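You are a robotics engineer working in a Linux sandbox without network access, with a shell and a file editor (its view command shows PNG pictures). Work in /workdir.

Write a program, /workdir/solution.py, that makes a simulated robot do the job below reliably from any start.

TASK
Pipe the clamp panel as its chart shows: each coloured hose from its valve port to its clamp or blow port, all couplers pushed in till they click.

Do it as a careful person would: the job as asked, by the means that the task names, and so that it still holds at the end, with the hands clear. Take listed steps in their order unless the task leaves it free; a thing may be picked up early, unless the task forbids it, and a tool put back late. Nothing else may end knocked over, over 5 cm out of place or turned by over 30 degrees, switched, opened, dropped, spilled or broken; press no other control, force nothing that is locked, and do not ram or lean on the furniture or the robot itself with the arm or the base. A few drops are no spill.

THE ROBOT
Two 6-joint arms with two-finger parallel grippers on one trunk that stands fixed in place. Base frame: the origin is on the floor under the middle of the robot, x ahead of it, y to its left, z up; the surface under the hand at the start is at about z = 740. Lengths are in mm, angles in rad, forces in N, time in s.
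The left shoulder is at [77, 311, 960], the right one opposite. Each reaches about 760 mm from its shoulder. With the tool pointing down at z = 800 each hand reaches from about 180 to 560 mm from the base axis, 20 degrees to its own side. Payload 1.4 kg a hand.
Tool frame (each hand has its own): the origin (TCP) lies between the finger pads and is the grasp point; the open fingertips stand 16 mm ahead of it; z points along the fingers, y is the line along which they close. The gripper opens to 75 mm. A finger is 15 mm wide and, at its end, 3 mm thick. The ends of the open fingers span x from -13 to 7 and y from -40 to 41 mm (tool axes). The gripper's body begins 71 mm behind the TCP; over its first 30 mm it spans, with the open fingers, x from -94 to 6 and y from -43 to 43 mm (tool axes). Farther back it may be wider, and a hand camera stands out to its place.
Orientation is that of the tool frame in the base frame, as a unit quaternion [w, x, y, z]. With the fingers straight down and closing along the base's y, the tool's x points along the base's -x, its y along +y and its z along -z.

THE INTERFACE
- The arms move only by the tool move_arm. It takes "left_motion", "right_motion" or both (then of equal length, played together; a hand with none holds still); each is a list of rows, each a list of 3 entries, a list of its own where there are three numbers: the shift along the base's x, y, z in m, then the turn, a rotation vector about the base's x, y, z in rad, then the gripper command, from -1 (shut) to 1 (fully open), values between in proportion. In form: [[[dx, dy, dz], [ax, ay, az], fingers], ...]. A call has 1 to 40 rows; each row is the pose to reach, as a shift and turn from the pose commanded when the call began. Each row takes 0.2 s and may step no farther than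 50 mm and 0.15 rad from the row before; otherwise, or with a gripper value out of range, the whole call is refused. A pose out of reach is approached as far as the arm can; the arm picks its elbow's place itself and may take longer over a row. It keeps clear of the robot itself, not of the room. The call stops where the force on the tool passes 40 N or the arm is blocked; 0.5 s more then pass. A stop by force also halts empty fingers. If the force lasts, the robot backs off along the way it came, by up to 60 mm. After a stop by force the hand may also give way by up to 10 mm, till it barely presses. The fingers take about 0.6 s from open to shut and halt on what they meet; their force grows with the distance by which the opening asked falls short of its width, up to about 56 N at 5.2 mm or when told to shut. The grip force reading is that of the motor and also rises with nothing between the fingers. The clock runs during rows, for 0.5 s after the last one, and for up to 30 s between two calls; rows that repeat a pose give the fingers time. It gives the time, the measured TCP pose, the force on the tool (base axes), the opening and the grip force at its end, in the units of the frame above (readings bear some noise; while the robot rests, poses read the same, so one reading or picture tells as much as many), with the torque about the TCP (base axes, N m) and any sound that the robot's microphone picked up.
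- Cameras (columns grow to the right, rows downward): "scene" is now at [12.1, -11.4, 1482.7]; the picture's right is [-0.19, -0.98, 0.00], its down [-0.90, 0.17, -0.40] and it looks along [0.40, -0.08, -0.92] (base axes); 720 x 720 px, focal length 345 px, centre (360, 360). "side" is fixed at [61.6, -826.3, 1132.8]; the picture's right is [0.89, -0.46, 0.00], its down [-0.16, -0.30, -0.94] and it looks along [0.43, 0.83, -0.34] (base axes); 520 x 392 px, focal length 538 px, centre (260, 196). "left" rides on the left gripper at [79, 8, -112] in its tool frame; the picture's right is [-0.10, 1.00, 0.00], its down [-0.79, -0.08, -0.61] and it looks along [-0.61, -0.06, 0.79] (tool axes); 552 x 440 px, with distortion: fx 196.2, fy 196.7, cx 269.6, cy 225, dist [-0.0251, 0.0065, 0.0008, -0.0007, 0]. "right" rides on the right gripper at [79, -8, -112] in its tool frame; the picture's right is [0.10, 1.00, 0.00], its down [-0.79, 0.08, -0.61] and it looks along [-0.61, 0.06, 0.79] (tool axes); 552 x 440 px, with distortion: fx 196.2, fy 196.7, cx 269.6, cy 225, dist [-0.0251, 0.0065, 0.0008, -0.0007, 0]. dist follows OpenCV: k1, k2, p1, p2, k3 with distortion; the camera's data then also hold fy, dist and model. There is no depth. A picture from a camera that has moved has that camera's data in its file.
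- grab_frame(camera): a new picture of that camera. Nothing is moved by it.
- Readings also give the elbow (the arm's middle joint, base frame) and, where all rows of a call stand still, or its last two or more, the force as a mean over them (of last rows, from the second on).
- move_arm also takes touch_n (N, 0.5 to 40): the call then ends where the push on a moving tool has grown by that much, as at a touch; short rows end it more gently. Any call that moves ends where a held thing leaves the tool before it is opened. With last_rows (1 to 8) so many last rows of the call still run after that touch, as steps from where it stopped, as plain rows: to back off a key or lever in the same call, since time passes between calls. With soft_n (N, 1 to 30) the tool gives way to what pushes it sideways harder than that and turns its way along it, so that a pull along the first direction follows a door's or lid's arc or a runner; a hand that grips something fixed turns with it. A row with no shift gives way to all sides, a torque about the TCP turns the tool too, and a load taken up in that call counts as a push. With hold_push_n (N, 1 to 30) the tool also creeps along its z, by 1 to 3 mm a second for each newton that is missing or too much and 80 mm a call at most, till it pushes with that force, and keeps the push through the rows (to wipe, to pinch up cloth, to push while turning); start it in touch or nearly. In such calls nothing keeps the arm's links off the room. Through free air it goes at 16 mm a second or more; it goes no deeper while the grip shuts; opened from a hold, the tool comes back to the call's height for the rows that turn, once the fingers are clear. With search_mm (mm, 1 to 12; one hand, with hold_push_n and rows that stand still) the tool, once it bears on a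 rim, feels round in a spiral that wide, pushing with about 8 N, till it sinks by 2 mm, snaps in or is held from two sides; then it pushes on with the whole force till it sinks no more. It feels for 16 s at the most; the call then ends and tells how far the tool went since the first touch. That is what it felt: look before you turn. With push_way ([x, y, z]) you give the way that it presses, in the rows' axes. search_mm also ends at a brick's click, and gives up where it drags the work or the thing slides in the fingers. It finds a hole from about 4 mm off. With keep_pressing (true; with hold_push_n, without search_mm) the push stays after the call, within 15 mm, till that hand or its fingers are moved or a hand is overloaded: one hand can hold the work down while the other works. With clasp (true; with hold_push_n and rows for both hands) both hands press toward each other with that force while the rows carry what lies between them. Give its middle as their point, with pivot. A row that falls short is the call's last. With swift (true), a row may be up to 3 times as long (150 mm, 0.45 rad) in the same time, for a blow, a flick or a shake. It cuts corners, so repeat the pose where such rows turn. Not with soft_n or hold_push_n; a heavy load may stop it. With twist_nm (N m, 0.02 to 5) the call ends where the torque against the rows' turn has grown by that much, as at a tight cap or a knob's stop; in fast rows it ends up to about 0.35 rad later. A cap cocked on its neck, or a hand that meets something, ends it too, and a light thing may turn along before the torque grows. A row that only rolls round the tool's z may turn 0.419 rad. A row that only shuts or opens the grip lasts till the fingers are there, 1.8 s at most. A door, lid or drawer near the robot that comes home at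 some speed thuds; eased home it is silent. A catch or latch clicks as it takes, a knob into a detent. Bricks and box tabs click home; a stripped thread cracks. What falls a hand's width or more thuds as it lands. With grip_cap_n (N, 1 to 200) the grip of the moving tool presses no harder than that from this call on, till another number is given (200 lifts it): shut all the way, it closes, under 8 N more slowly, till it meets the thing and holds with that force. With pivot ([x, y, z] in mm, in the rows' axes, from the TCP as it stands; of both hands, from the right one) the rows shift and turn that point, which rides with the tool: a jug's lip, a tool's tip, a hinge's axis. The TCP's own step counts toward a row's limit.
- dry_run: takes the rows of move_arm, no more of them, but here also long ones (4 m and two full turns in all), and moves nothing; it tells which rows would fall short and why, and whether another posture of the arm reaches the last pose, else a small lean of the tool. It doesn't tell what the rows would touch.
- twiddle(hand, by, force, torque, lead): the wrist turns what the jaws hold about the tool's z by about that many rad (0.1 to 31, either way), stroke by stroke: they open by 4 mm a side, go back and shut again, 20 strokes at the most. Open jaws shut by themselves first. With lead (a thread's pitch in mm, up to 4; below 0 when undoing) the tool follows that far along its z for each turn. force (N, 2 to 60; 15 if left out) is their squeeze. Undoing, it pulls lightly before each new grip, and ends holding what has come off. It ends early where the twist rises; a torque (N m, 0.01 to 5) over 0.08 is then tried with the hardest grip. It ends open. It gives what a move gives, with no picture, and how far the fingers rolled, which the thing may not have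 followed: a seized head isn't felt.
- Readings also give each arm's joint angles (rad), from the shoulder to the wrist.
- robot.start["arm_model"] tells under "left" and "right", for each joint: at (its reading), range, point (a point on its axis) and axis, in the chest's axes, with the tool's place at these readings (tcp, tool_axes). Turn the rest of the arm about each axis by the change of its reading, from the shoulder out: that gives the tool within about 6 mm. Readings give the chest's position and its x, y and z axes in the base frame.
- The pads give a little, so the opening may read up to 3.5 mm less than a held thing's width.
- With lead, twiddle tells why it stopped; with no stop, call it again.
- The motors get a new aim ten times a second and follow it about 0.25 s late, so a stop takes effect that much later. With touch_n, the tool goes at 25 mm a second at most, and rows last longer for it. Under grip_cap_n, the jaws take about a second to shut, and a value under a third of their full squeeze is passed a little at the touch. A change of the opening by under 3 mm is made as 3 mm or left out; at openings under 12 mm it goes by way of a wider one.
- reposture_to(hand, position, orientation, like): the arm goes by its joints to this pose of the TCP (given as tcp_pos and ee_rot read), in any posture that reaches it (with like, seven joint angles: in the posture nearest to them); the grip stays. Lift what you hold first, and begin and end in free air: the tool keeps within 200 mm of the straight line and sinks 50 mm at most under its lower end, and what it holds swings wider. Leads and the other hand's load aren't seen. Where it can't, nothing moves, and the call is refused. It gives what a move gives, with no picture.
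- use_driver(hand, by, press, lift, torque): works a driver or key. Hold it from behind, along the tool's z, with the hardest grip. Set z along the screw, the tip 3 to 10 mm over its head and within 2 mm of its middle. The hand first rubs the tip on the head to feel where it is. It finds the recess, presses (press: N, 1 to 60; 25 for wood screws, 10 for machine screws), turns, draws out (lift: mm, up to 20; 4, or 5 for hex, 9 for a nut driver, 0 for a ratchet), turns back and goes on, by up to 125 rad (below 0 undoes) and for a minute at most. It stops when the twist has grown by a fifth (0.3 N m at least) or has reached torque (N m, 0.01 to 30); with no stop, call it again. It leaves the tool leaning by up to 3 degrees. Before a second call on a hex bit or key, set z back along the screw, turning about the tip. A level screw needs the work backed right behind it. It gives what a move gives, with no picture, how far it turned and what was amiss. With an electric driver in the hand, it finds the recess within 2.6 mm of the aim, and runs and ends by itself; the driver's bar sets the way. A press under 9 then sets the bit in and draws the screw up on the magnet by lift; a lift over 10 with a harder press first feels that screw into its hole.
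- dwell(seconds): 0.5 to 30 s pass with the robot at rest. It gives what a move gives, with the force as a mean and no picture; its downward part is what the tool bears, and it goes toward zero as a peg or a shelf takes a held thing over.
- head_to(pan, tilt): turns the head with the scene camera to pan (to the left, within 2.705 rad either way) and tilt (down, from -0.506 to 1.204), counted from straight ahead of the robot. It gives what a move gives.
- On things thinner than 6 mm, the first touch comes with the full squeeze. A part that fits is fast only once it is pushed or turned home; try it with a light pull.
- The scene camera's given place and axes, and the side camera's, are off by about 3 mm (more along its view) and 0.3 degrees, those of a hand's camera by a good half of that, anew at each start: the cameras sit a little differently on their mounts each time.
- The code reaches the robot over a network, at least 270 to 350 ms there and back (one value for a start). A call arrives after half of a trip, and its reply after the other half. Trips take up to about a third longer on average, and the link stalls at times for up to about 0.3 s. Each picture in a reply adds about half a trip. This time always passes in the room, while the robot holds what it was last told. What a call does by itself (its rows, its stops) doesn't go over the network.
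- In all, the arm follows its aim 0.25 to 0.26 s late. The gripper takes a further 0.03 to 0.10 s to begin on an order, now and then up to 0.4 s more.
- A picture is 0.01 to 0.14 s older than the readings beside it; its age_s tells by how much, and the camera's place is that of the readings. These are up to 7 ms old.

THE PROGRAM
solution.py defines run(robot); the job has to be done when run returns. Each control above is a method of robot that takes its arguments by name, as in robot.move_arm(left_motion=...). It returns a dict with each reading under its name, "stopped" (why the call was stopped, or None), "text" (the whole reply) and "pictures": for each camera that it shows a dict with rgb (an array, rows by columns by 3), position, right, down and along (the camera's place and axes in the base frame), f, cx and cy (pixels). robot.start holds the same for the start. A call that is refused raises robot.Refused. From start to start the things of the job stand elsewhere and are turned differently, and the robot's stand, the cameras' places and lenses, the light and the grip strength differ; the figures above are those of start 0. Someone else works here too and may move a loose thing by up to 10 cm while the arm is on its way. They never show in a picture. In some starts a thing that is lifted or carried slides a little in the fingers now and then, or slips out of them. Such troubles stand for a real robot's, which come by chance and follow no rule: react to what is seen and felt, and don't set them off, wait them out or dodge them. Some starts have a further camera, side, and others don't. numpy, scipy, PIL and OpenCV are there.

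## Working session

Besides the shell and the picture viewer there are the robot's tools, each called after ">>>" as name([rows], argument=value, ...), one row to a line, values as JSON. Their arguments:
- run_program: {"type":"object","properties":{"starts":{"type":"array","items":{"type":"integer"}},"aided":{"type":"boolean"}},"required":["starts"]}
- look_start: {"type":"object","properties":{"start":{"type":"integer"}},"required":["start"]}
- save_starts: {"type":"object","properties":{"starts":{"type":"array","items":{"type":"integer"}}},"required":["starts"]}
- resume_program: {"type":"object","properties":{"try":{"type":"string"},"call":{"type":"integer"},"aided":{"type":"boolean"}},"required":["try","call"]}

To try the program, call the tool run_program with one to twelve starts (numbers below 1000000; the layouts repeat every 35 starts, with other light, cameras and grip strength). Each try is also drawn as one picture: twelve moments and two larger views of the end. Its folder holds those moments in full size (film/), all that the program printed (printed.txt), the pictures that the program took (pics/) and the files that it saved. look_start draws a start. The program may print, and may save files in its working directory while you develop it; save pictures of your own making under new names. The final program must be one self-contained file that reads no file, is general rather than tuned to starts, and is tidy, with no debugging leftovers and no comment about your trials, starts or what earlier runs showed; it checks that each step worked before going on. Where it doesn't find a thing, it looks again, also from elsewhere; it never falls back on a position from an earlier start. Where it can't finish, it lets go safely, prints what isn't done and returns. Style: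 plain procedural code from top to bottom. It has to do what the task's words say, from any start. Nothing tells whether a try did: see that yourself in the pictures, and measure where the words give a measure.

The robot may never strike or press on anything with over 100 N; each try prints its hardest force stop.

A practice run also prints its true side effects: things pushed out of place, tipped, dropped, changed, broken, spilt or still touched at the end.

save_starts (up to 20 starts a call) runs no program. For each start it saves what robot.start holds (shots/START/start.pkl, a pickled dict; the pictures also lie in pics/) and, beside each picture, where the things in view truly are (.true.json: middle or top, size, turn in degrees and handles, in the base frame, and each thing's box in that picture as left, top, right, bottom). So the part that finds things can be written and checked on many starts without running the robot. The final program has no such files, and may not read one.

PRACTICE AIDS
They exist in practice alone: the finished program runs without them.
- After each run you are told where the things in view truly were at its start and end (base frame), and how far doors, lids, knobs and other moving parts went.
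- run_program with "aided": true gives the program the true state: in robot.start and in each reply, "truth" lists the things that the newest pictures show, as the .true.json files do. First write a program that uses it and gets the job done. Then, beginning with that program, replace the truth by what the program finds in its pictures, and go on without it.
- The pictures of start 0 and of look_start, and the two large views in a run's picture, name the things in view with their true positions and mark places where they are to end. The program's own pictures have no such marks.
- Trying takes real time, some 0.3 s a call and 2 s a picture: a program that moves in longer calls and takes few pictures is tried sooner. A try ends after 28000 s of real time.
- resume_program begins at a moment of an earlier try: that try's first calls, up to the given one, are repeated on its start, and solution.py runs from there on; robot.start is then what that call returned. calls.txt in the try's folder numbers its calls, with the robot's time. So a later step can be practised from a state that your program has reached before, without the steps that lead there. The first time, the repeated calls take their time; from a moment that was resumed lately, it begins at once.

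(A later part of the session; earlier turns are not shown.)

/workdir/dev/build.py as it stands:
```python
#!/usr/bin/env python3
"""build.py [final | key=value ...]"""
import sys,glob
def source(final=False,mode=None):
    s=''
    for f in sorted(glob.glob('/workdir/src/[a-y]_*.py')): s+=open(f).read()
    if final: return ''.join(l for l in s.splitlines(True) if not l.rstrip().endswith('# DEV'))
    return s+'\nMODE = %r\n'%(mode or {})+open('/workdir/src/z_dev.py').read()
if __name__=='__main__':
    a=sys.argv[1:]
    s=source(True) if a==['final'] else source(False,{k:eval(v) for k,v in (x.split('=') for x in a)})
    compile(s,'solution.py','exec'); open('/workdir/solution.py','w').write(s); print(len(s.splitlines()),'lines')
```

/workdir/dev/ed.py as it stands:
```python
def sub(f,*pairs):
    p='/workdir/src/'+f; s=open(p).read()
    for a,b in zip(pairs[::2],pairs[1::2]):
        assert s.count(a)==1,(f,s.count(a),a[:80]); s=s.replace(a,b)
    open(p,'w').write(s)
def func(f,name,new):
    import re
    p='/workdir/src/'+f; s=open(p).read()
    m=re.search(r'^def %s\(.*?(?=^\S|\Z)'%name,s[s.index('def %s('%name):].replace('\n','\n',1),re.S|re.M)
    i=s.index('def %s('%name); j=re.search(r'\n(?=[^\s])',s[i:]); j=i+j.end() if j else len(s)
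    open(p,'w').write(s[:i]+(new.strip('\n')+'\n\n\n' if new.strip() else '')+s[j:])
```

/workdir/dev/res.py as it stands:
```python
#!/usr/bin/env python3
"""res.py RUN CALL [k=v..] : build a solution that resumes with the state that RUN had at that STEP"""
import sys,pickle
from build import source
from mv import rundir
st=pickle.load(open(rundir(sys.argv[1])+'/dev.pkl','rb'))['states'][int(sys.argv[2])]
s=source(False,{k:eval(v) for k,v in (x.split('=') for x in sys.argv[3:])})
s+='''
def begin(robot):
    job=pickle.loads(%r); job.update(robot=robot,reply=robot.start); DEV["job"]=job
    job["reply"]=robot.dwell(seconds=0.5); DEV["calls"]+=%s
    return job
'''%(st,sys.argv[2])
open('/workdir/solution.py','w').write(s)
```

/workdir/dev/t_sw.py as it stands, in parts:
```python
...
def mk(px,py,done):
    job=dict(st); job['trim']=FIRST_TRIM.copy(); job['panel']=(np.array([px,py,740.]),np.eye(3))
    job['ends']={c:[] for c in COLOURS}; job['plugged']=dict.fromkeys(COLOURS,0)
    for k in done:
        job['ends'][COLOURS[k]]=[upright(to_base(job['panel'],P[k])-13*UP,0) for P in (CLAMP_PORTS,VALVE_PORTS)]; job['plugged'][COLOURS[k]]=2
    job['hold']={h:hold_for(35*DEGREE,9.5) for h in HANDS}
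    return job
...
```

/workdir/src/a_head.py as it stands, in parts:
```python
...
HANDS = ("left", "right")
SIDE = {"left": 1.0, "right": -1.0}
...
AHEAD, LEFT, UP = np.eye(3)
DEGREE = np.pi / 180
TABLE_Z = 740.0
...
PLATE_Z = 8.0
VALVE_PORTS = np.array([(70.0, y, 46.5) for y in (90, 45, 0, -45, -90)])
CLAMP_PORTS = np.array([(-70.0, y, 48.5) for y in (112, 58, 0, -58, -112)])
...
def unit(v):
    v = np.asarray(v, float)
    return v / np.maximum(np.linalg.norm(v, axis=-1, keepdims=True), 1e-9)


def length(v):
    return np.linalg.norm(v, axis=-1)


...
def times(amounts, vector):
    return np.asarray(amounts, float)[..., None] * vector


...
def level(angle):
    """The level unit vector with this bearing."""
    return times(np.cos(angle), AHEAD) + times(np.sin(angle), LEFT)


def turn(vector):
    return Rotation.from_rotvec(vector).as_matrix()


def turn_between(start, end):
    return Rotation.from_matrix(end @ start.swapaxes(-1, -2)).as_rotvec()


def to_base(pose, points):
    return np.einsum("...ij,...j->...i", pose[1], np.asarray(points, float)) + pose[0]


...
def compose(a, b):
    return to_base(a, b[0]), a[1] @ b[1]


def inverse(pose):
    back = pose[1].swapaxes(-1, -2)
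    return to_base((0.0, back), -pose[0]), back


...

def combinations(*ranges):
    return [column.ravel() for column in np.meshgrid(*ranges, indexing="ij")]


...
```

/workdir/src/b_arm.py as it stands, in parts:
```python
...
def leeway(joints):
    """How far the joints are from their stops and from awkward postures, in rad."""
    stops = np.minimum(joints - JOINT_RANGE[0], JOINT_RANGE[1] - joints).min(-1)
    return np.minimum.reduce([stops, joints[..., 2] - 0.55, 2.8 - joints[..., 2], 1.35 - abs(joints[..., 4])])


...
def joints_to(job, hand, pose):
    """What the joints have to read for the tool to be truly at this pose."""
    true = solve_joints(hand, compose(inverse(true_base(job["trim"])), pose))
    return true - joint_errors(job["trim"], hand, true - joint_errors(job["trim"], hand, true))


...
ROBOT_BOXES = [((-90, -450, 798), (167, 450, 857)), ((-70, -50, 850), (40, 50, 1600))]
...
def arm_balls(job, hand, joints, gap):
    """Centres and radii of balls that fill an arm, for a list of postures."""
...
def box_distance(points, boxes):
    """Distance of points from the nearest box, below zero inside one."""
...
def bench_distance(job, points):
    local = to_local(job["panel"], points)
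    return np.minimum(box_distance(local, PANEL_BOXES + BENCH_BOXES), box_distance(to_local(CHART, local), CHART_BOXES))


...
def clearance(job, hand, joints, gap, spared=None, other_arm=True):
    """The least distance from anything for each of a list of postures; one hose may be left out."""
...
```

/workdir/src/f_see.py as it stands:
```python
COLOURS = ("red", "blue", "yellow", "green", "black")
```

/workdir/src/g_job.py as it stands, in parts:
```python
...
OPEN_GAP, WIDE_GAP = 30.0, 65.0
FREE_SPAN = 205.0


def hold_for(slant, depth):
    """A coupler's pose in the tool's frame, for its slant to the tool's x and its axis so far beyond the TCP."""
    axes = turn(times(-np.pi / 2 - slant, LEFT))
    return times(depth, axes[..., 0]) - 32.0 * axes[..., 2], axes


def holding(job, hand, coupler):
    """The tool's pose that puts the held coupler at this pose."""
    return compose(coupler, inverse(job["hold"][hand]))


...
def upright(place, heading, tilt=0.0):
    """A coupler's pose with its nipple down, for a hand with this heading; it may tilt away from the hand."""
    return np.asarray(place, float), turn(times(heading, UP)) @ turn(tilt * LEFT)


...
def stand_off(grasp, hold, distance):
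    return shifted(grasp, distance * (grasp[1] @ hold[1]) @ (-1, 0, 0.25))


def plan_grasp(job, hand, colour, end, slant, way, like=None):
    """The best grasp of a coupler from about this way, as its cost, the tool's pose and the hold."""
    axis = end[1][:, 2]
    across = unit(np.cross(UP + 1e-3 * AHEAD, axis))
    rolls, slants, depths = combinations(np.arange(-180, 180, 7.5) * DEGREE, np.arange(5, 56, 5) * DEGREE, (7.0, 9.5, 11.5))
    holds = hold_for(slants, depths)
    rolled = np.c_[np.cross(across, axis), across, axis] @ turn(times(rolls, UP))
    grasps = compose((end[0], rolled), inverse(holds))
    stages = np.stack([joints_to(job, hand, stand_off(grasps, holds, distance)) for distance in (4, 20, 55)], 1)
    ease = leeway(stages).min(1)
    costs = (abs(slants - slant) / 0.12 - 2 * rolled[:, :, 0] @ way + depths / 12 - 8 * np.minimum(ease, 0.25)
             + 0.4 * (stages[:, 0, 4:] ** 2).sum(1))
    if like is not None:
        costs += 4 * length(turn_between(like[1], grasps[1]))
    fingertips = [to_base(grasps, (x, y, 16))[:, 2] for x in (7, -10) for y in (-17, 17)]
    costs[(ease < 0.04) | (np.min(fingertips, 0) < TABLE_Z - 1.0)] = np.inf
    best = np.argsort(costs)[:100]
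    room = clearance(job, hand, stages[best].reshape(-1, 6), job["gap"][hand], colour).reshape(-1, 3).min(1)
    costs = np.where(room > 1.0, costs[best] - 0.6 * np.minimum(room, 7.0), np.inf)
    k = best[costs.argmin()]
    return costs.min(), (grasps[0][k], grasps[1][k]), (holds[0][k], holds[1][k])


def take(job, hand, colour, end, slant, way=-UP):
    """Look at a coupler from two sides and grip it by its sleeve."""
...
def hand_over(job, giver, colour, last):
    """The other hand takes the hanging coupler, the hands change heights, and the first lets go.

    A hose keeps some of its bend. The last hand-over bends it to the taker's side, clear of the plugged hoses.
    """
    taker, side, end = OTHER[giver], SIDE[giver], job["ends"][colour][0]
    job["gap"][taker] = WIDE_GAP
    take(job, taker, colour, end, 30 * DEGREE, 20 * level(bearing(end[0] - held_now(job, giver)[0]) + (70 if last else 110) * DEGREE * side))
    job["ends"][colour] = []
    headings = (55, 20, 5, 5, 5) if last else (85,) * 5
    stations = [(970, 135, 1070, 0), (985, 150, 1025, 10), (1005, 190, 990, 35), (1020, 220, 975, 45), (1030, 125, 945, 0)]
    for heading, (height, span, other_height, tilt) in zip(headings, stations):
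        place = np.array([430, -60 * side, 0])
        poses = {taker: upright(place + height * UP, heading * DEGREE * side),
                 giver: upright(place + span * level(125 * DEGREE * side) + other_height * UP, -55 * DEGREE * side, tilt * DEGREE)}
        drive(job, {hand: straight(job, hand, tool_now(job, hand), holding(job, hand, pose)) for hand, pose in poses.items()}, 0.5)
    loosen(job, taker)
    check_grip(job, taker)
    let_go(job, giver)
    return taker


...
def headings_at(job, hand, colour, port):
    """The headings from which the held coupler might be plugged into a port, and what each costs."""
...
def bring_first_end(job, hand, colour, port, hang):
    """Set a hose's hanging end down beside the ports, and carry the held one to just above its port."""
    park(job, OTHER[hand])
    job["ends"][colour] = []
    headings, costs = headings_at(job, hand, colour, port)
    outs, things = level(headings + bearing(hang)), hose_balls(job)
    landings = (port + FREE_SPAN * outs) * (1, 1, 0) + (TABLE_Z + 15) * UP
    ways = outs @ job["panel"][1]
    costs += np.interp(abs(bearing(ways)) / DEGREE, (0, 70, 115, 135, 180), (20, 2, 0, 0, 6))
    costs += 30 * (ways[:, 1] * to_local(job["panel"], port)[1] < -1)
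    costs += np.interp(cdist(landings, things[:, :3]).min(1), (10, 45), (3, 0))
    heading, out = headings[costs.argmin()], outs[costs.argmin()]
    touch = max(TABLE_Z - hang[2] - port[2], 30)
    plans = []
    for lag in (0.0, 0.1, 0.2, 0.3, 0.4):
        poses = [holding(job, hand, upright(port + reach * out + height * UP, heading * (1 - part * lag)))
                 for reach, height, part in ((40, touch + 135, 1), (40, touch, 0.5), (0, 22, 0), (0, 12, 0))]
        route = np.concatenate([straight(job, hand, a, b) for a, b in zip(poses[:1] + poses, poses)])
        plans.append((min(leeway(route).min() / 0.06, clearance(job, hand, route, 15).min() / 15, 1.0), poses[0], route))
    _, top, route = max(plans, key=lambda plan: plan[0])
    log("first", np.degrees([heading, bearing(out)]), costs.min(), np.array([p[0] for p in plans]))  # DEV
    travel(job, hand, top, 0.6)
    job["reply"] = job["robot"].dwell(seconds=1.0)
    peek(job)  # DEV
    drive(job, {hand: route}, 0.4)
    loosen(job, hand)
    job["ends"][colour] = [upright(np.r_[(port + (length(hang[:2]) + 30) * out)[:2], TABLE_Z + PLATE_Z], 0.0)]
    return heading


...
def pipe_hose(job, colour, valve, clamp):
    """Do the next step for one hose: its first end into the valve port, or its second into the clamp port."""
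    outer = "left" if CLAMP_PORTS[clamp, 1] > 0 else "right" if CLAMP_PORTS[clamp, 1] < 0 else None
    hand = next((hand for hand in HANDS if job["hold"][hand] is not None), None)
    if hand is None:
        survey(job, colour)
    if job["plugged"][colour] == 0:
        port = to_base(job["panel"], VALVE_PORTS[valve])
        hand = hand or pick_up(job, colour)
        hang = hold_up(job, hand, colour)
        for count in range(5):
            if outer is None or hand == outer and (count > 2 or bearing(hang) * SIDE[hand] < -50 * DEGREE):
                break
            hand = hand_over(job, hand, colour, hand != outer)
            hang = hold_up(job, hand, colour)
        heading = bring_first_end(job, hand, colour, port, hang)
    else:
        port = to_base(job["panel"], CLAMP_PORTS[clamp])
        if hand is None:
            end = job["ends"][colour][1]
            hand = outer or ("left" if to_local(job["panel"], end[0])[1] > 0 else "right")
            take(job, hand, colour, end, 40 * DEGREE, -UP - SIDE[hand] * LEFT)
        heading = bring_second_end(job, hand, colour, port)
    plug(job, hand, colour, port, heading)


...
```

```bash
cd /workdir/dev && cat > t_h.py <<'E'
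from t_sw import *
for slant in (20,30,40,50,60,70,80):
  print('slant',slant)
  for px,py in ((350,-60),(350,90),(300,-10),(300,40)):
    order=(2,3,4,1,0); s=''
    for n,k in enumerate(order):
        j2=mk(px,py,order[:n]); j2['hold']={h:hold_for(slant*DEGREE,7) for h in HANDS}; hand='right' if k>=2 else 'left'
        for P in (VALVE_PORTS,CLAMP_PORTS):
            h,c=headings_at(j2,hand,COLOURS[k],to_base(j2['panel'],P[k])); ok=np.degrees(h[c<2.5])*-SIDE[hand]
            s+=' %4d..%-4d'%(ok.min(),ok.max()) if len(ok) else '   (%4.1f)  '%c.min()
        s+='|'
    print(px,'%3d'%py,s)
E
python3 t_h.py
```

```text
slant 20
350 -60    62..106    98..110 |   50..98     90..98  |   50..90     82..82  |   42..114    86..122 |   29..110    90..114 |
350  90    62..118    66..114 |   42..118    82..126 |   26..114    90..118 |   50..94     86..90  |   50..86     74..74  |
300 -10    62..114   102..114 |   66..110   102..110 |   66..102    ( 4.4)  |   62..110   102..118 |   66..102   102..102 |
300  40    62..122   102..114 |   54..114   102..122 |   66..110   102..110 |   66..102   102..102 |   66..94     (30.1)  |
slant 30
350 -60   -29..114    86..118 |   38..106    86..106 |   38..98     82..94  |    6..122    82..130 |   10..118    86..122 |
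350  90   -26..122    70..130 |    6..122    78..130 |   10..122    82..126 |   38..102    82..98  |   42..94     78..82  |
300 -10    54..122   102..130 |   54..114   102..122 |   58..110    98..106 |   50..118   102..126 |   58..110    98..114 |
300  40   -29..130   102..130 |   46..122   102..130 |   54..118    98..122 |   58..110    98..114 |   62..102    94..98  |
slant 40
350 -60   -54..122    78..126 |    6..114    82..114 |   22..106    78..102 |    6..126    74..130 |   10..126    78..130 |
350  90   -26..122    70..130 |    6..126    74..130 |   10..126    78..130 |   18..110    78..110 |   26..102    74..94  |
300 -10   -42..130    98..130 |   46..122    98..130 |   50..118    98..118 |   42..126   102..130 |   46..118    98..122 |
300  40   -38..130    98..130 |   38..130    98..130 |   46..122    98..130 |   50..118    98..122 |   50..110    94..110 |
slant 50
350 -60   -58..126    74..130 |    6..122    74..126 |   14..114    74..114 |    6..130    70..130 |   14..130    70..130 |
350  90   -26..118    66..130 |    6..126    66..130 |   14..130    70..130 |    6..118    74..118 |   14..110    70..106 |
300 -10   -50..130    94..130 |   29..130    98..130 |   34..122    98..126 |   29..130    98..130 |   34..126    98..130 |
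300  40   -42..130    94..130 |   26..130    98..130 |   29..130    98..130 |   34..126    98..130 |   38..118    94..118 |
slant 60
350 -60   -66..130    54..130 |   10..126    58..130 |   14..122    58..122 |   10..130    54..130 |   14..130    54..130 |
350  90   -18..114    58..130 |   10..130    54..130 |   14..130    54..130 |   10..122    58..126 |   14..118    58..114 |
300 -10   -58..130    86..130 |   10..130    90..130 |   14..130    90..130 |   10..130    86..130 |   14..130    90..130 |
300  40   -50..130    90..130 |   10..130    86..130 |   14..130    90..130 |   10..130    90..130 |   14..126    90..130 |
slant 70
350 -60   -70..130   -54..130 |    6..130   -50..130 |   14..126   -50..130 |    6..130   -50..130 |   14..130   -50..130 |
350  90    -2..94    -29..130 |    6..130   -42..130 |   14..130   -46..130 |    6..130   -54..130 |   14..122   -50..122 |
300 -10   -62..130    58..130 |    6..130    -2..130 |   14..130    -6..130 |    6..130     2..130 |   14..130    -6..130 |
300  40   -58..130    58..130 |    6..130    58..130 |   14..130    -6..130 |    6..130    -6..130 |   14..130    82..130 |
slant 80
350 -60   -74..130   -62..130 |   10..130   -54..130 |   14..58    -50..130 |   10..130   -50..130 |   14..130   -50..130 |
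350  90    (60.0)    -50..130 |   10..130   -50..130 |   14..130   -50..130 |   10..130   -54..130 |   14..58    -50..130 |
300 -10   -66..130   -50..130 |   10..130   -50..130 |   14..130   -50..130 |   10..130   -50..130 |   14..130   -50..130 |
300  40   -62..130   -46..114 |   10..130   -46..130 |   14..130   -46..130 |   10..130   -50..130 |   14..130   -50..130 |
```

```bash
cd /workdir/dev && cat > t_x2.py <<'E'
from t_sw import *
import itertools
job=mk(300,0,(2,3,4,1))
res=[]
for az in (135,150):
 for gd,px,py,gh,dz in itertools.product((110,125,140),(380,420,460),(-120,-60,0),(0,-20),(0,40)):
  lw=[];cl=[];ar=[]
  for sg in (28,36):
    job['hold']={'left':hold_for(sg*DEGREE,9.5),'right':hold_for(30*DEGREE,7)}
    for heading,(height,span,oh,tilt) in zip((gd-az,)*3,[(1005, 190, 990, 35), (1020, 220, 975, 45), (1030, 140, 945, 0)]):
        place=np.array([px,py,dz]); P={'right':upright(place+height*UP,heading*DEGREE),'left':upright(place+span*level(gd*DEGREE)+oh*UP,(gd-180+gh)*DEGREE,tilt*DEGREE)}
        J={h:joints_to(job,h,holding(job,h,P[h])) for h in P}; B={h:arm_balls(job,h,J[h][None],30) for h in P}
        lw.append([leeway(J[h]) for h in J]); cl+=[(bench_distance(job,B[h][0][0])-B[h][1]).min() for h in J]+[(box_distance(B[h][0][0],ROBOT_BOXES)-B[h][1]).min() for h in J]; ar.append((cdist(B['left'][0][0],B['right'][0][0])-B['left'][1][:,None]-B['right'][1]).min())
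  res.append((round(min(np.min(lw)/0.2,min(cl)/30,min(ar)/30),2),az,gd,px,py,gh,dz,np.min(lw,0).round(2).tolist(),int(min(cl)),np.round(ar).tolist()))
for az in (135,150):
  for r in sorted([r for r in res if r[1]==az])[::-1][:6]: print(r)
E
python3 t_x2.py
```

```text
(np.float64(0.46), 135, 125, 460, 0, 0, 0, [0.5, 0.23], 58, [28.0, 27.0, 74.0, 14.0, 18.0, 59.0])
(np.float64(0.35), 135, 110, 460, -120, 0, 0, [0.45, 0.07], 58, [25.0, 28.0, 74.0, 14.0, 17.0, 59.0])
(np.float64(0.33), 135, 110, 460, -60, 0, 0, [0.38, 0.14], 58, [15.0, 29.0, 74.0, 10.0, 12.0, 59.0])
(np.float64(0.31), 135, 125, 460, 0, 0, 40, [0.47, 0.06], 58, [28.0, 27.0, 74.0, 14.0, 18.0, 59.0])
(np.float64(0.28), 135, 125, 460, -60, 0, 0, [0.57, 0.21], 58, [25.0, 23.0, 74.0, 8.0, 14.0, 59.0])
(np.float64(0.28), 135, 110, 420, -120, 0, 0, [0.4, 0.15], 58, [18.0, 20.0, 74.0, 8.0, 10.0, 59.0])
(np.float64(-0.92), 150, 125, 460, 0, 0, 0, [0.18, 0.23], 58, [-11.0, -21.0, 42.0, -23.0, -28.0, 35.0])
(np.float64(-1.01), 150, 125, 460, -60, 0, 40, [0.35, 0.03], 58, [-13.0, -25.0, 42.0, -29.0, -30.0, 35.0])
(np.float64(-1.01), 150, 125, 460, -60, 0, 0, [0.38, 0.21], 58, [-13.0, -25.0, 42.0, -29.0, -30.0, 35.0])
(np.float64(-1.08), 150, 110, 460, -120, 0, 40, [0.04, -0.18], 58, [-21.0, -19.0, 42.0, -23.0, -32.0, 35.0])
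(np.float64(-1.08), 150, 110, 460, -120, 0, 0, [0.24, 0.07], 58, [-21.0, -19.0, 42.0, -23.0, -32.0, 35.0])
(np.float64(-1.13), 150, 125, 460, -120, 0, 40, [0.45, -0.05], 58, [-14.0, -22.0, 42.0, -34.0, -28.0, 35.0])
```

```bash
cd /workdir/dev && cat > /tmp/p.py <<'E'
from ed import *
func('g_job.py','hold_for','''
def hold_for(slant, wrap, free):
    """A coupler's pose in the tool's frame.

    It slants against the tool's x; the fingertips wrap so far past its axis and leave so much of its tip free.
    """
    axes = turn(times(-np.pi / 2 - slant, LEFT))
    sin, cos = np.sin(slant), np.cos(slant)
    return times(10 * sin + 16 * cos - wrap, axes[..., 0]) - times(free + 16 * sin + 7 * cos, axes[..., 2]), axes
''')
func('g_job.py','plan_grasp','''
def plan_grasp(job, hand, colour, end, slant, way, like=None):
    """The best grasp of a coupler from about this way, as its cost, the tool's pose and the hold."""
    rolls, slants, wraps, frees = combinations(np.arange(-180, 180, 7.5) * DEGREE, np.arange(10, 61, 5) * DEGREE,
                                               (7.3, 9.3, 11.8), (17.0, 22.0, 27.0))
    holds = hold_for(slants, wraps, frees)
    rolled = coupler_pose(end[0], end[1][:, 2])[1] @ turn(times(rolls, UP))
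    grasps = compose((end[0], rolled), inverse(holds))
    stages = np.stack([joints_to(job, hand, stand_off(grasps, holds, distance)) for distance in (4, 20, 55)], 1)
    ease = leeway(stages).min(1)
    costs = (abs(slants - slant) / 0.12 - 2 * rolled[:, :, 0] @ way - wraps / 12 + frees / 2 - 8 * np.minimum(ease, 0.25)
             + 0.4 * (stages[:, 0, 4:] ** 2).sum(1))
    if like is not None:
        costs += 4 * length(turn_between(like[1], grasps[1]))
    fingertips = np.stack([to_base(grasps, (x, side * (job["gap"][hand] / 2 + 2), 16)) for x in (7, -10) for side in (-1, 1)])
    costs[(ease < 0.04) | (bench_distance(job, fingertips).min(0) < -1.0)] = np.inf
    best = np.argsort(costs)
    best = np.r_[best[:60], best[60:300:4], best[300:1500:20]]
    room = clearance(job, hand, stages[best].reshape(-1, 6), job["gap"][hand], colour).reshape(-1, 3).min(1)
    costs = np.where(room > 1.0, costs[best] - 0.6 * np.minimum(room, 7.0), np.inf)
    k = best[costs.argmin()]
    return costs.min(), (grasps[0][k], grasps[1][k]), (holds[0][k], holds[1][k])
''')
sub('a_head.py','''def combinations(''','''def coupler_pose(tip, axis):
    """The pose of a coupler with this tip and this direction toward its hose."""
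    axis = unit(axis)
    across = unit(np.cross(UP + 1e-3 * AHEAD, axis))
    return np.asarray(tip, float), np.stack([np.cross(across, axis), across, axis], -1)


def combinations(''')
sub('g_job.py',
'headings = (55, 20, 5, 5, 5) if last','headings = (55, 15, -5, -10, -10) if last',
'place = np.array([430, -60 * side, 0])','place = np.array([450, -20 * side, 0])',
'(1030, 125, 945, 0)]','(1030, 135, 945, 0)]',
'    landings = (port + FREE_SPAN * outs) * (1, 1, 0) + (TABLE_Z + 15) * UP\n','    landings = (port + (length(hang[:2]) + 65) * outs) * (1, 1, 0) + (TABLE_Z + 35) * UP\n',
'''    costs += np.interp(cdist(landings, things[:, :3]).min(1), (10, 45), (3, 0))
    heading, out = headings[costs.argmin()], outs[costs.argmin()]
''','''    costs += np.interp(cdist(landings, things[:, :3]).min(1), (20, 55), (3, 0)) + np.interp(bench_distance(job, landings), (0, 25), (4, 0))
    heading, out, landing = (choices[costs.argmin()] for choices in (headings, outs, landings))
''',
'[upright(np.r_[(port + (length(hang[:2]) + 30) * out)[:2], TABLE_Z + PLATE_Z], 0.0)]','[upright(landing - 30 * UP, 0.0)]',
'FREE_SPAN = 205.0\n','',
'take(job, hand, colour, end, 40 * DEGREE, -UP - SIDE[hand] * LEFT)','take(job, hand, colour, end, 45 * DEGREE, -UP - SIDE[hand] * LEFT)')
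E
PYTHONPATH=. python3 /tmp/p.py && sed -i 's/hold_for(35\*DEGREE,9.5)/hold_for(35*DEGREE,9.3,17)/' t_sw.py && python3 res.py 024 105 truth=1 peek=1
```

```text
(no output)
```

>>> resume_program(try="024_start12", call=105, aided=true)

```text
start 12: the program ran to its end; ended at 1131 s after 433 calls; force stops 0; side effects: none; picture: runs/029_start12/film.png
truly, at the start (base frame, mm): red air hose middle [371.0, -314.0, 745.0]; red coupler middle [505.0, -354.0, 748.0], turned -108.0 degrees; red coupler middle [239.0, -267.0, 748.0], turned -108.0 degrees; blue air hose middle [387.0, 180.0, 745.0]; blue coupler middle [527.0, 166.0, 748.0], turned -94.0 degrees; blue coupler middle [247.0, 186.0, 748.0], turned -94.0 degrees; yellow air hose middle [378.0, -236.0, 745.0]; yellow coupler middle [515.0, -267.0, 748.0], turned -104.0 degrees; yellow coupler middle [244.0, -197.0, 748.0], turned -104.0 degrees; green air hose middle [459.0, 300.0, 745.0]; green coupler middle [598.0, 285.0, 748.0], turned -95.0 degrees; green coupler middle [319.0, 307.0, 748.0], turned -95.0 degrees; black air hose middle [453.0, 245.0, 745.0]; black coupler middle [593.0, 228.0, 748.0], turned -95.0 degrees; black coupler middle [314.0, 252.0, 748.0], turned -95.0 degrees; black knurled nut middle [290.0, -455.0, 748.0], turned -90.0 degrees
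truly, at the end (base frame, mm): red air hose middle [349.0, 82.0, 860.0]; red coupler middle [420.0, 80.0, 794.0], turned -151.0 degrees; red coupler middle [280.0, 102.0, 794.0], turned -176.0 degrees; blue air hose middle [344.0, 33.0, 860.0]; blue coupler middle [280.0, 48.0, 794.0], turned 27.0 degrees; blue coupler middle [420.0, 35.0, 794.0], turned 7.0 degrees; yellow air hose middle [348.0, -9.0, 864.0]; yellow coupler middle [280.0, -10.0, 794.0], turned -46.0 degrees; yellow coupler middle [420.0, -10.0, 795.0], turned 6.0 degrees; green air hose middle [348.0, -52.0, 860.0]; green coupler middle [420.0, -55.0, 794.0], turned -33.0 degrees; green coupler middle [280.0, -68.0, 794.0], turned 6.0 degrees; black air hose middle [349.0, -101.0, 861.0]; black coupler middle [420.0, -100.0, 794.0], turned -33.0 degrees; black coupler middle [280.0, -122.0, 795.0], turned -2.0 degrees; black knurled nut middle [290.0, -455.0, 748.0], turned -90.0 degrees
plugged {'red': 2, 'blue': 2, 'yellow': 2, 'green': 2, 'black': 2} clock 1128.6
```

```bash
cd /workdir/dev && ./lq 29 | grep -v "case held\|peek [0-9]*$\| take \|pick_up"
```

```text
 216.3 c106 STEP green 0
 216.3 c109 survey green [(([267.9, 293.3,   8. ]), ([-1. ,  0.1,  0. ])), (([-50.9, 318.7,   8. ]), ([ 1. , -0.1,  0. ]))]
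 236.4 c118    grip 14.6 60.0 [ 0.2 -0.1 32.1] [22.5  0.  23.1] [ 0. -0. -1.] 2.6
 252.1 c125 arch [ 130.5   23.9 -111.1] 10.0
 252.1 c125 hand_over left green
 270.9 c133    grip 14.8 59.8 [-1.6  0.4 31.4] [23.4  0.  21.6] [0.7 0.7 0.1] -38.4
 300.8 c146 arch [-31.5  88.3 -64.1] 110.0
 306.5 c147 first [ 114.  -136.4] 2.609346516860617 [-2.  1.  1.  1.  1.]
 314.2 c151 peek 15 16
 319.6 c152 plug right green
 340.7 c165    push 14 reached 12.2 [ 0.9 -2.7] true (([  0. ,   0. , -12.5]), 2) F [-3.6, -0.2, 15.1]
 356.1 c170 STEP green 1
 356.1 c173 survey green [(([ 70. , -45. ,  33.5]), ([0., 0., 1.])), (([ -20.8, -170. ,   -0.1]), ([0.3, 0. , 1. ]))]
 373.5 c182    grip 14.8 59.9 [-0.2 -0.9 31.7] [18.9  0.  28.2] [ 0.6  0.8 -0.2] -0.5
 373.5 c182 second 90.0 [0.]
 382.3 c185 plug right green
 402.2 c197    push 14 reached 10.6 [-1.  -3.6] true (([  0. ,   0. , -12.5]), 0) F [-0.3, 0.4, 12.8]
 404.0 c198    push 18 reached 12.5 [-1.2 -4.4] true (([  0. ,   0. , -14.5]), 0) F [1.2, 0.4, 17.0]
 419.2 c203 STEP black 0
 419.2 c206 survey black [(([262.9, 236.3,   8. ]), ([-1. ,  0.1,  0. ])), (([-55.9, 263.7,   8. ]), ([ 1. , -0.1,  0. ]))]
 438.3 c215    grip 14.6 60.2 [ 0.2  0.1 32.6] [22.5  0.  23.1] [-0.  0. -1.] 2.6
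 453.6 c222 arch [ 125.8   34.4 -111.8] 15.0
 453.6 c222 hand_over left black
 476.4 c230    grip 15.0 60.2 [-0.1  0.3 31.6] [23.4  0.  21.6] [0.6 0.8 0.1] -38.3
 506.3 c243 arch [-36.   86.9 -71.4] 113.0
 512.1 c244 first [ 106.  -141.5] 1.3292299391375964 [-0.2  1.   1.   1.   1. ]
 519.5 c248 peek 45 46
 525.0 c249 plug right black
 530.2 c251    look 47 left False 3/14 [0. 0. 0.] [0. 0. 0.]
 537.0 c256    look 49 left False 3/14 [0. 0. 0.] [0. 0. 0.]
 541.7 c260    look 51 left False 3/14 [0. 0. 0.] [0. 0. 0.]
 552.8 c266    push 14 reached 11.6 [ 0.4 -1.9] true (([  0. ,   0. , -12.5]), 2) F [-2.7, 1.0, 14.9]
 569.5 c271 STEP black 1
 569.5 c274 survey black [(([ 70. , -90. ,  33.5]), ([0., 0., 1.])), (([ -38.6, -196.3,    0.2]), ([ 0.3, -0.1,  0.9]))]
 587.4 c283    grip 14.7 60.0 [ 0.8  0.4 32.2] [18.9  0.  28.2] [ 0.6  0.8 -0.1] -0.2
 587.4 c283 second 90.0 [0.]
 596.6 c286 plug right black
 617.6 c299    push 14 reached 9.0 [-0.4 -2.3] true (([  0. ,   1. , -10.5]), 2) F [-0.5, 0.3, 14.6]
 619.5 c300    push 18 reached 11.4 [-0.6 -3.4] true (([  0. ,   0. , -13.5]), 2) F [-0.4, 3.3, 16.0]
 634.4 c305 STEP blue 0
 634.4 c308 survey blue [(([197. , 174.2,   8. ]), ([-1.,  0.,  0.])), (([-122.8,  199.5,    8. ]), ([ 1. , -0.1,  0. ]))]
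 652.7 c317    grip 14.6 60.4 [-0.2 -0.1 31.6] [19.5  0.  27.8] [-0.  0. -1.] 1.5
 652.7 c318    ! None stopped in row 5 (left hand): the held thing left the tool; the commanded pose is now the measured one
 655.0 c318 TROUBLE stopped in row 5 (left hand): the held thing left the tool; the commanded pose is now the measured one
 655.0 c320 peek 69 70
 663.8 c323 STEP blue 0
 663.8 c326 survey blue [(([204. , 176.2,   8. ]), ([-1.,  0.,  0.])), (([-116. ,  192.8,    8. ]), ([ 1., -0.,  0.]))]
 685.1 c335    grip 14.6 59.9 [-1.1  0.  31.9] [19.5  0.  27.8] [ 0.  0. -1.] 1.6
 699.9 c342 arch [ 130.1   24.8 -109.4] 11.0
 699.9 c342 hand_over left blue
 713.9 c346    look 81 right False 4/12 [0. 0. 0.] [0. 0. 0.]
 722.5 c350    grip 14.6 59.7 [ 0.2  1.2 32.6] [23.4  0.  21.6] [ 0.1  1.  -0. ] -38.0
 750.2 c362    look 83 left False 2/7 [0. 0. 0.] [0. 0. 0.]
 750.2 c363 arch [  70.5   90.7 -100.8] 52.0
 750.2 c363 hand_over right blue
 769.8 c371    grip 13.9 60.5 [ 0.7  1.1 32.5] [23.4  0.  21.6] [ 1.   0.1 -0.2] -37.2
 800.6 c384 arch [ -37.4 -100.8 -100.3] -110.0
 806.4 c385 first [-118.   131.6] 1.977340747894194 [-5.6  1.   1.   1.   1. ]
 814.2 c389 peek 90 91
 819.6 c390 plug left blue
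 824.8 c392    look 92 right False 4/15 [0. 0. 0.] [0. 0. 0.]
 824.8 c393    look 93 left False 7/21 [0. 0. 0.] [0. 0. 0.]
 843.0 c404    push 14 reached 12.8 [1.1 1.2] true (([  0. ,   0. , -12.5]), 1) F [-4.1, -0.3, 15.5]
 860.4 c409 STEP blue 1
 860.4 c412 survey blue [(([70. , 45. , 33.5]), ([0., 0., 1.])), (([-38.9, 198.8,   0.7]), ([ 0.4, -0.1,  0.9]))]
 880.3 c421    grip 15.0 59.6 [-0.9 -0.1 31.1] [18.9  0.  28.2] [ 0.6 -0.8 -0.3] -0.6
 880.3 c421 second -86.0 [0.]
 889.4 c424 plug left blue
 905.8 c434    push 14 reached 10.1 [-0.8  3.2] true (([  0. ,   0. , -11.5]), 0) F [-0.9, 0.4, 13.6]
 907.7 c435    push 18 reached 12.5 [-1.1  4.9] true (([  0. ,   0. , -14.5]), 0) F [2.7, -3.9, 11.0]
 922.7 c440 STEP red 0
 922.7 c443 survey red [(([ 174.1, -349.8,    8. ]), ([-1. ,  0.3,  0. ])), (([-129.9, -250.4,    8. ]), ([ 0.9, -0.3,  0. ]))]
 942.6 c452    grip 14.6 59.9 [-0.4  1.  32.1] [19.5  0.  27.8] [-0. -0. -1.] 1.0
 958.5 c459 arch [ 120.2  -52.8 -112.3] -24.0
 958.5 c459 hand_over right red
 980.7 c467    grip 15.0 60.0 [ 0.2  0.1 33.3] [23.4  0.  21.6] [ 0.5 -0.9  0.1] -38.3
1010.0 c480 arch [-36.7 -93.7 -63.1] -111.0
1015.7 c481 first [-106.   142.6] 1.2046007258234255 [1. 1. 1. 1. 1.]
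1023.8 c485 peek 122 123
1028.9 c486 plug left red
1050.2 c498    push 14 reached 12.3 [0.4 2.3] true (([  0. ,   0. , -12.5]), 0) F [-2.2, -0.7, 16.0]
1067.1 c503 STEP red 1
1067.1 c506 survey red [(([70. , 90. , 33.5]), ([0., 0., 1.])), (([-43.4, 187.7,   0.7]), ([0.4, 0.2, 0.9]))]
1086.6 c515    grip 14.8 60.1 [-0.6 -0.6 32.6] [18.9  0.  28.2] [ 0.6 -0.8 -0.1] -0.1
1086.6 c515 second -90.0 [0.]
1096.1 c518 plug left red
1099.9 c520    look 134 right False 4/20 [0. 0. 0.] [0. 0. 0.]
1103.1 c523    look 136 right False 4/20 [0. 0. 0.] [0. 0. 0.]
1111.9 c528    push 14 reached 10.0 [-1.2  3. ] true (([  0. ,   0. , -11.5]), 1) F [-1.0, -2.4, 13.1]
1113.8 c529    push 18 reached 12.0 [-1.1  4.1] true (([  0. ,   0. , -14.5]), 1) F [0.1, -4.2, 12.3]
1128.6 c537 survey red [(([70. , 90. , 33.5]), ([0., 0., 1.])), (([-70. , 112. ,  35.5]), ([0., 0., 1.]))]
```

```bash
cd /workdir/dev && python3 build.py truth=1
```

```text
1254 lines
```

>>> run_program(starts=[30,8,6,31], aided=true)

```text
start 30: the program ran to its end; ended at 200 s after 94 calls; force stops 1, the hardest at 40 N; side effects: air hose yellow a is still touched; air hose yellow is still touched; picture: runs/030_start30/film.png
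truly, at the start (base frame, mm): red air hose middle [366.0, -309.0, 745.0]; red coupler middle [506.0, -301.0, 748.0], turned -88.0 degrees; red coupler middle [226.0, -310.0, 748.0], turned -88.0 degrees; blue air hose middle [330.0, 139.0, 745.0]; blue coupler middle [470.0, 142.0, 748.0], turned -87.0 degrees; blue coupler middle [190.0, 127.0, 748.0], turned -87.0 degrees; yellow air hose middle [313.0, -265.0, 745.0]; yellow coupler middle [453.0, -268.0, 748.0], turned -93.0 degrees; yellow coupler middle [173.0, -253.0, 748.0], turned -93.0 degrees; green air hose middle [348.0, 259.0, 745.0]; green coupler middle [488.0, 269.0, 748.0], turned -84.0 degrees; green coupler middle [209.0, 242.0, 748.0], turned -84.0 degrees; black air hose middle [325.0, 188.0, 745.0]; black coupler middle [465.0, 180.0, 748.0], turned -92.0 degrees; black coupler middle [185.0, 189.0, 748.0], turned -92.0 degrees; black knurled nut middle [320.0, -505.0, 748.0], turned -90.0 degrees
truly, at the end (base frame, mm): red air hose middle [366.0, -309.0, 745.0]; red coupler middle [506.0, -301.0, 748.0], turned -88.0 degrees; red coupler middle [226.0, -310.0, 748.0], turned -88.0 degrees; blue air hose middle [329.0, 142.0, 745.0]; blue coupler middle [469.0, 144.0, 748.0], turned -88.0 degrees; blue coupler middle [190.0, 127.0, 748.0], turned -85.0 degrees; yellow air hose middle [305.0, -47.0, 873.0]; yellow coupler middle [272.0, -3.0, 807.0], turned -34.0 degrees; yellow coupler middle [369.0, -60.0, 795.0], turned 22.0 degrees; green air hose middle [348.0, 259.0, 745.0]; green coupler middle [488.0, 269.0, 748.0], turned -84.0 degrees; green coupler middle [209.0, 242.0, 748.0], turned -84.0 degrees; black air hose middle [325.0, 188.0, 745.0]; black coupler middle [465.0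, 180.0, 748.0], turned -92.0 degrees; black coupler middle [185.0, 189.0, 748.0], turned -92.0 degrees; black knurled nut middle [320.0, -505.0, 748.0], turned -90.0 degrees
plugged {'red': 0, 'blue': 0, 'yellow': 1, 'green': 0, 'black': 0} clock 198.4

start 8: the program ran to its end; ended at 291 s after 136 calls; force stops 0; side effects: air hose green a is still touched; air hose green b is still touched; air hose green is still touched; picture: runs/030_start8/film.png
truly, at the start (base frame, mm): red air hose middle [348.0, -211.0, 745.0]; red coupler middle [482.0, -169.0, 748.0], turned -74.0 degrees; red coupler middle [213.0, -246.0, 748.0], turned -74.0 degrees; blue air hose middle [434.0, 331.0, 745.0]; blue coupler middle [574.0, 319.0, 748.0], turned -94.0 degrees; blue coupler middle [294.0, 328.0, 748.0], turned -89.0 degrees; yellow air hose middle [345.0, -108.0, 745.0]; yellow coupler middle [485.0, -100.0, 748.0], turned -89.0 degrees; yellow coupler middle [205.0, -107.0, 748.0], turned -89.0 degrees; green air hose middle [393.0, 396.0, 745.0]; green coupler middle [533.0, 398.0, 748.0], turned -88.0 degrees; green coupler middle [253.0, 386.0, 748.0], turned -88.0 degrees; black air hose middle [334.0, 262.0, 748.0]; black coupler middle [464.0, 211.0, 756.0], turned -111.0 degrees; black coupler middle [201.0, 304.0, 748.0], turned -110.0 degrees; black knurled nut middle [290.0, -355.0, 748.0], turned -90.0 degrees
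truly, at the end (base frame, mm): red air hose middle [348.0, -211.0, 745.0]; red coupler middle [482.0, -169.0, 748.0], turned -74.0 degrees; red coupler middle [213.0, -246.0, 748.0], turned -74.0 degrees; blue air hose middle [434.0, 331.0, 745.0]; blue coupler middle [574.0, 319.0, 748.0], turned -94.0 degrees; blue coupler middle [294.0, 328.0, 748.0], turned -89.0 degrees; yellow air hose middle [347.0, 92.0, 863.0]; yellow coupler middle [280.0, 90.0, 795.0], turned -12.0 degrees; yellow coupler middle [420.0, 90.0, 794.0], turned 30.0 degrees; green air hose middle [417.0, 23.0, 1124.0]; green coupler middle [449.0, -28.0, 1028.0], turned -146.0 degrees; green coupler middle [344.0, 75.0, 1113.0], turned -114.0 degrees; black air hose middle [335.0, 264.0, 747.0]; black coupler middle [467.0, 217.0, 756.0], turned -110.0 degrees; black coupler middle [203.0, 310.0, 748.0], turned -110.0 degrees; black knurled nut middle [370.0, -355.0, 748.0], turned -90.0 degrees
plugged {'red': 0, 'blue': 0, 'yellow': 2, 'green': 0, 'black': 0} clock 289.1

start 6: the program ran to its end; ended at 771 s after 360 calls; force stops 0; side effects: air hose blue b is still touched; air hose blue is still touched; picture: runs/030_start6/film.png
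truly, at the start (base frame, mm): red air hose middle [354.0, -354.0, 745.0]; red coupler middle [494.0, -362.0, 748.0], turned -95.0 degrees; red coupler middle [215.0, -337.0, 748.0], turned -95.0 degrees; blue air hose middle [373.0, 140.0, 745.0]; blue coupler middle [513.0, 133.0, 748.0], turned -91.0 degrees; blue coupler middle [233.0, 138.0, 748.0], turned -91.0 degrees; yellow air hose middle [361.0, -274.0, 745.0]; yellow coupler middle [501.0, -277.0, 748.0], turned -93.0 degrees; yellow coupler middle [222.0, -262.0, 748.0], turned -93.0 degrees; green air hose middle [451.0, 246.0, 748.0]; green coupler middle [583.0, 199.0, 748.0], turned -105.0 degrees; green coupler middle [320.0, 297.0, 748.0], turned -116.0 degrees; black air hose middle [407.0, 230.0, 745.0]; black coupler middle [538.0, 280.0, 748.0], turned -65.0 degrees; black coupler middle [276.0, 180.0, 748.0], turned -72.0 degrees; black knurled nut middle [290.0, -505.0, 748.0], turned -90.0 degrees
truly, at the end (base frame, mm): red air hose middle [354.0, -354.0, 745.0]; red coupler middle [494.0, -362.0, 748.0], turned -95.0 degrees; red coupler middle [215.0, -337.0, 748.0], turned -95.0 degrees; blue air hose middle [296.0, -14.0, 1106.0]; blue coupler middle [261.0, -37.0, 995.0], turned 144.0 degrees; blue coupler middle [358.0, 25.0, 1100.0], turned 102.0 degrees; yellow air hose middle [346.0, -60.0, 863.0]; yellow coupler middle [280.0, -60.0, 794.0], turned -34.0 degrees; yellow coupler middle [420.0, -60.0, 794.0], turned 22.0 degrees; green air hose middle [350.0, -102.0, 861.0]; green coupler middle [420.0, -105.0, 794.0], turned -84.0 degrees; green coupler middle [280.0, -118.0, 794.0], turned 15.0 degrees; black air hose middle [349.0, -151.0, 861.0]; black coupler middle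 [420.0, -150.0, 795.0], turned -42.0 degrees; black coupler middle [280.0, -172.0, 795.0], turned 3.0 degrees; black knurled nut middle [290.0, -505.0, 748.0], turned -90.0 degrees
plugged {'red': 0, 'blue': 0, 'yellow': 2, 'green': 2, 'black': 2} clock 769.5

start 31: the program ran to its end; ended at 779 s after 370 calls; force stops 0; side effects: air hose blue a is still touched; air hose blue is still touched; picture: runs/030_start31/film.png
truly, at the start (base frame, mm): red air hose middle [318.0, -257.0, 745.0]; red coupler middle [452.0, -298.0, 748.0], turned -108.0 degrees; red coupler middle [186.0, -209.0, 748.0], turned -108.0 degrees; blue air hose middle [388.0, 261.0, 745.0]; blue coupler middle [525.0, 290.0, 748.0], turned -77.0 degrees; blue coupler middle [252.0, 225.0, 748.0], turned -77.0 degrees; yellow air hose middle [375.0, -193.0, 745.0]; yellow coupler middle [513.0, -214.0, 748.0], turned -100.0 degrees; yellow coupler middle [237.0, -165.0, 748.0], turned -100.0 degrees; green air hose middle [377.0, 362.0, 745.0]; green coupler middle [516.0, 343.0, 748.0], turned -96.0 degrees; green coupler middle [237.0, 372.0, 748.0], turned -96.0 degrees; black air hose middle [342.0, 278.0, 748.0]; black coupler middle [477.0, 241.0, 748.0], turned -105.0 degrees; black coupler middle [205.0, 304.0, 748.0], turned -102.0 degrees; black knurled nut middle [240.0, -405.0, 748.0], turned -90.0 degrees
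truly, at the end (base frame, mm): red air hose middle [318.0, -257.0, 745.0]; red coupler middle [452.0, -298.0, 748.0], turned -108.0 degrees; red coupler middle [186.0, -209.0, 748.0], turned -108.0 degrees; blue air hose middle [367.0, 35.0, 1099.0]; blue coupler middle [347.0, -33.0, 1097.0], turned -141.0 degrees; blue coupler middle [371.0, 77.0, 987.0], turned 123.0 degrees; yellow air hose middle [297.0, 40.0, 863.0]; yellow coupler middle [230.0, 40.0, 795.0], turned -34.0 degrees; yellow coupler middle [370.0, 40.0, 794.0], turned 35.0 degrees; green air hose middle [298.0, -2.0, 860.0]; green coupler middle [370.0, -5.0, 794.0], turned -30.0 degrees; green coupler middle [230.0, -18.0, 795.0], turned 6.0 degrees; black air hose middle [296.0, -51.0, 860.0]; black coupler middle [370.0, -50.0, 794.0], turned -54.0 degrees; black coupler middle [230.0, -72.0, 795.0], turned 15.0 degrees
plugged {'red': 0, 'blue': 0, 'yellow': 2, 'green': 2, 'black': 2} clock 777.0
```

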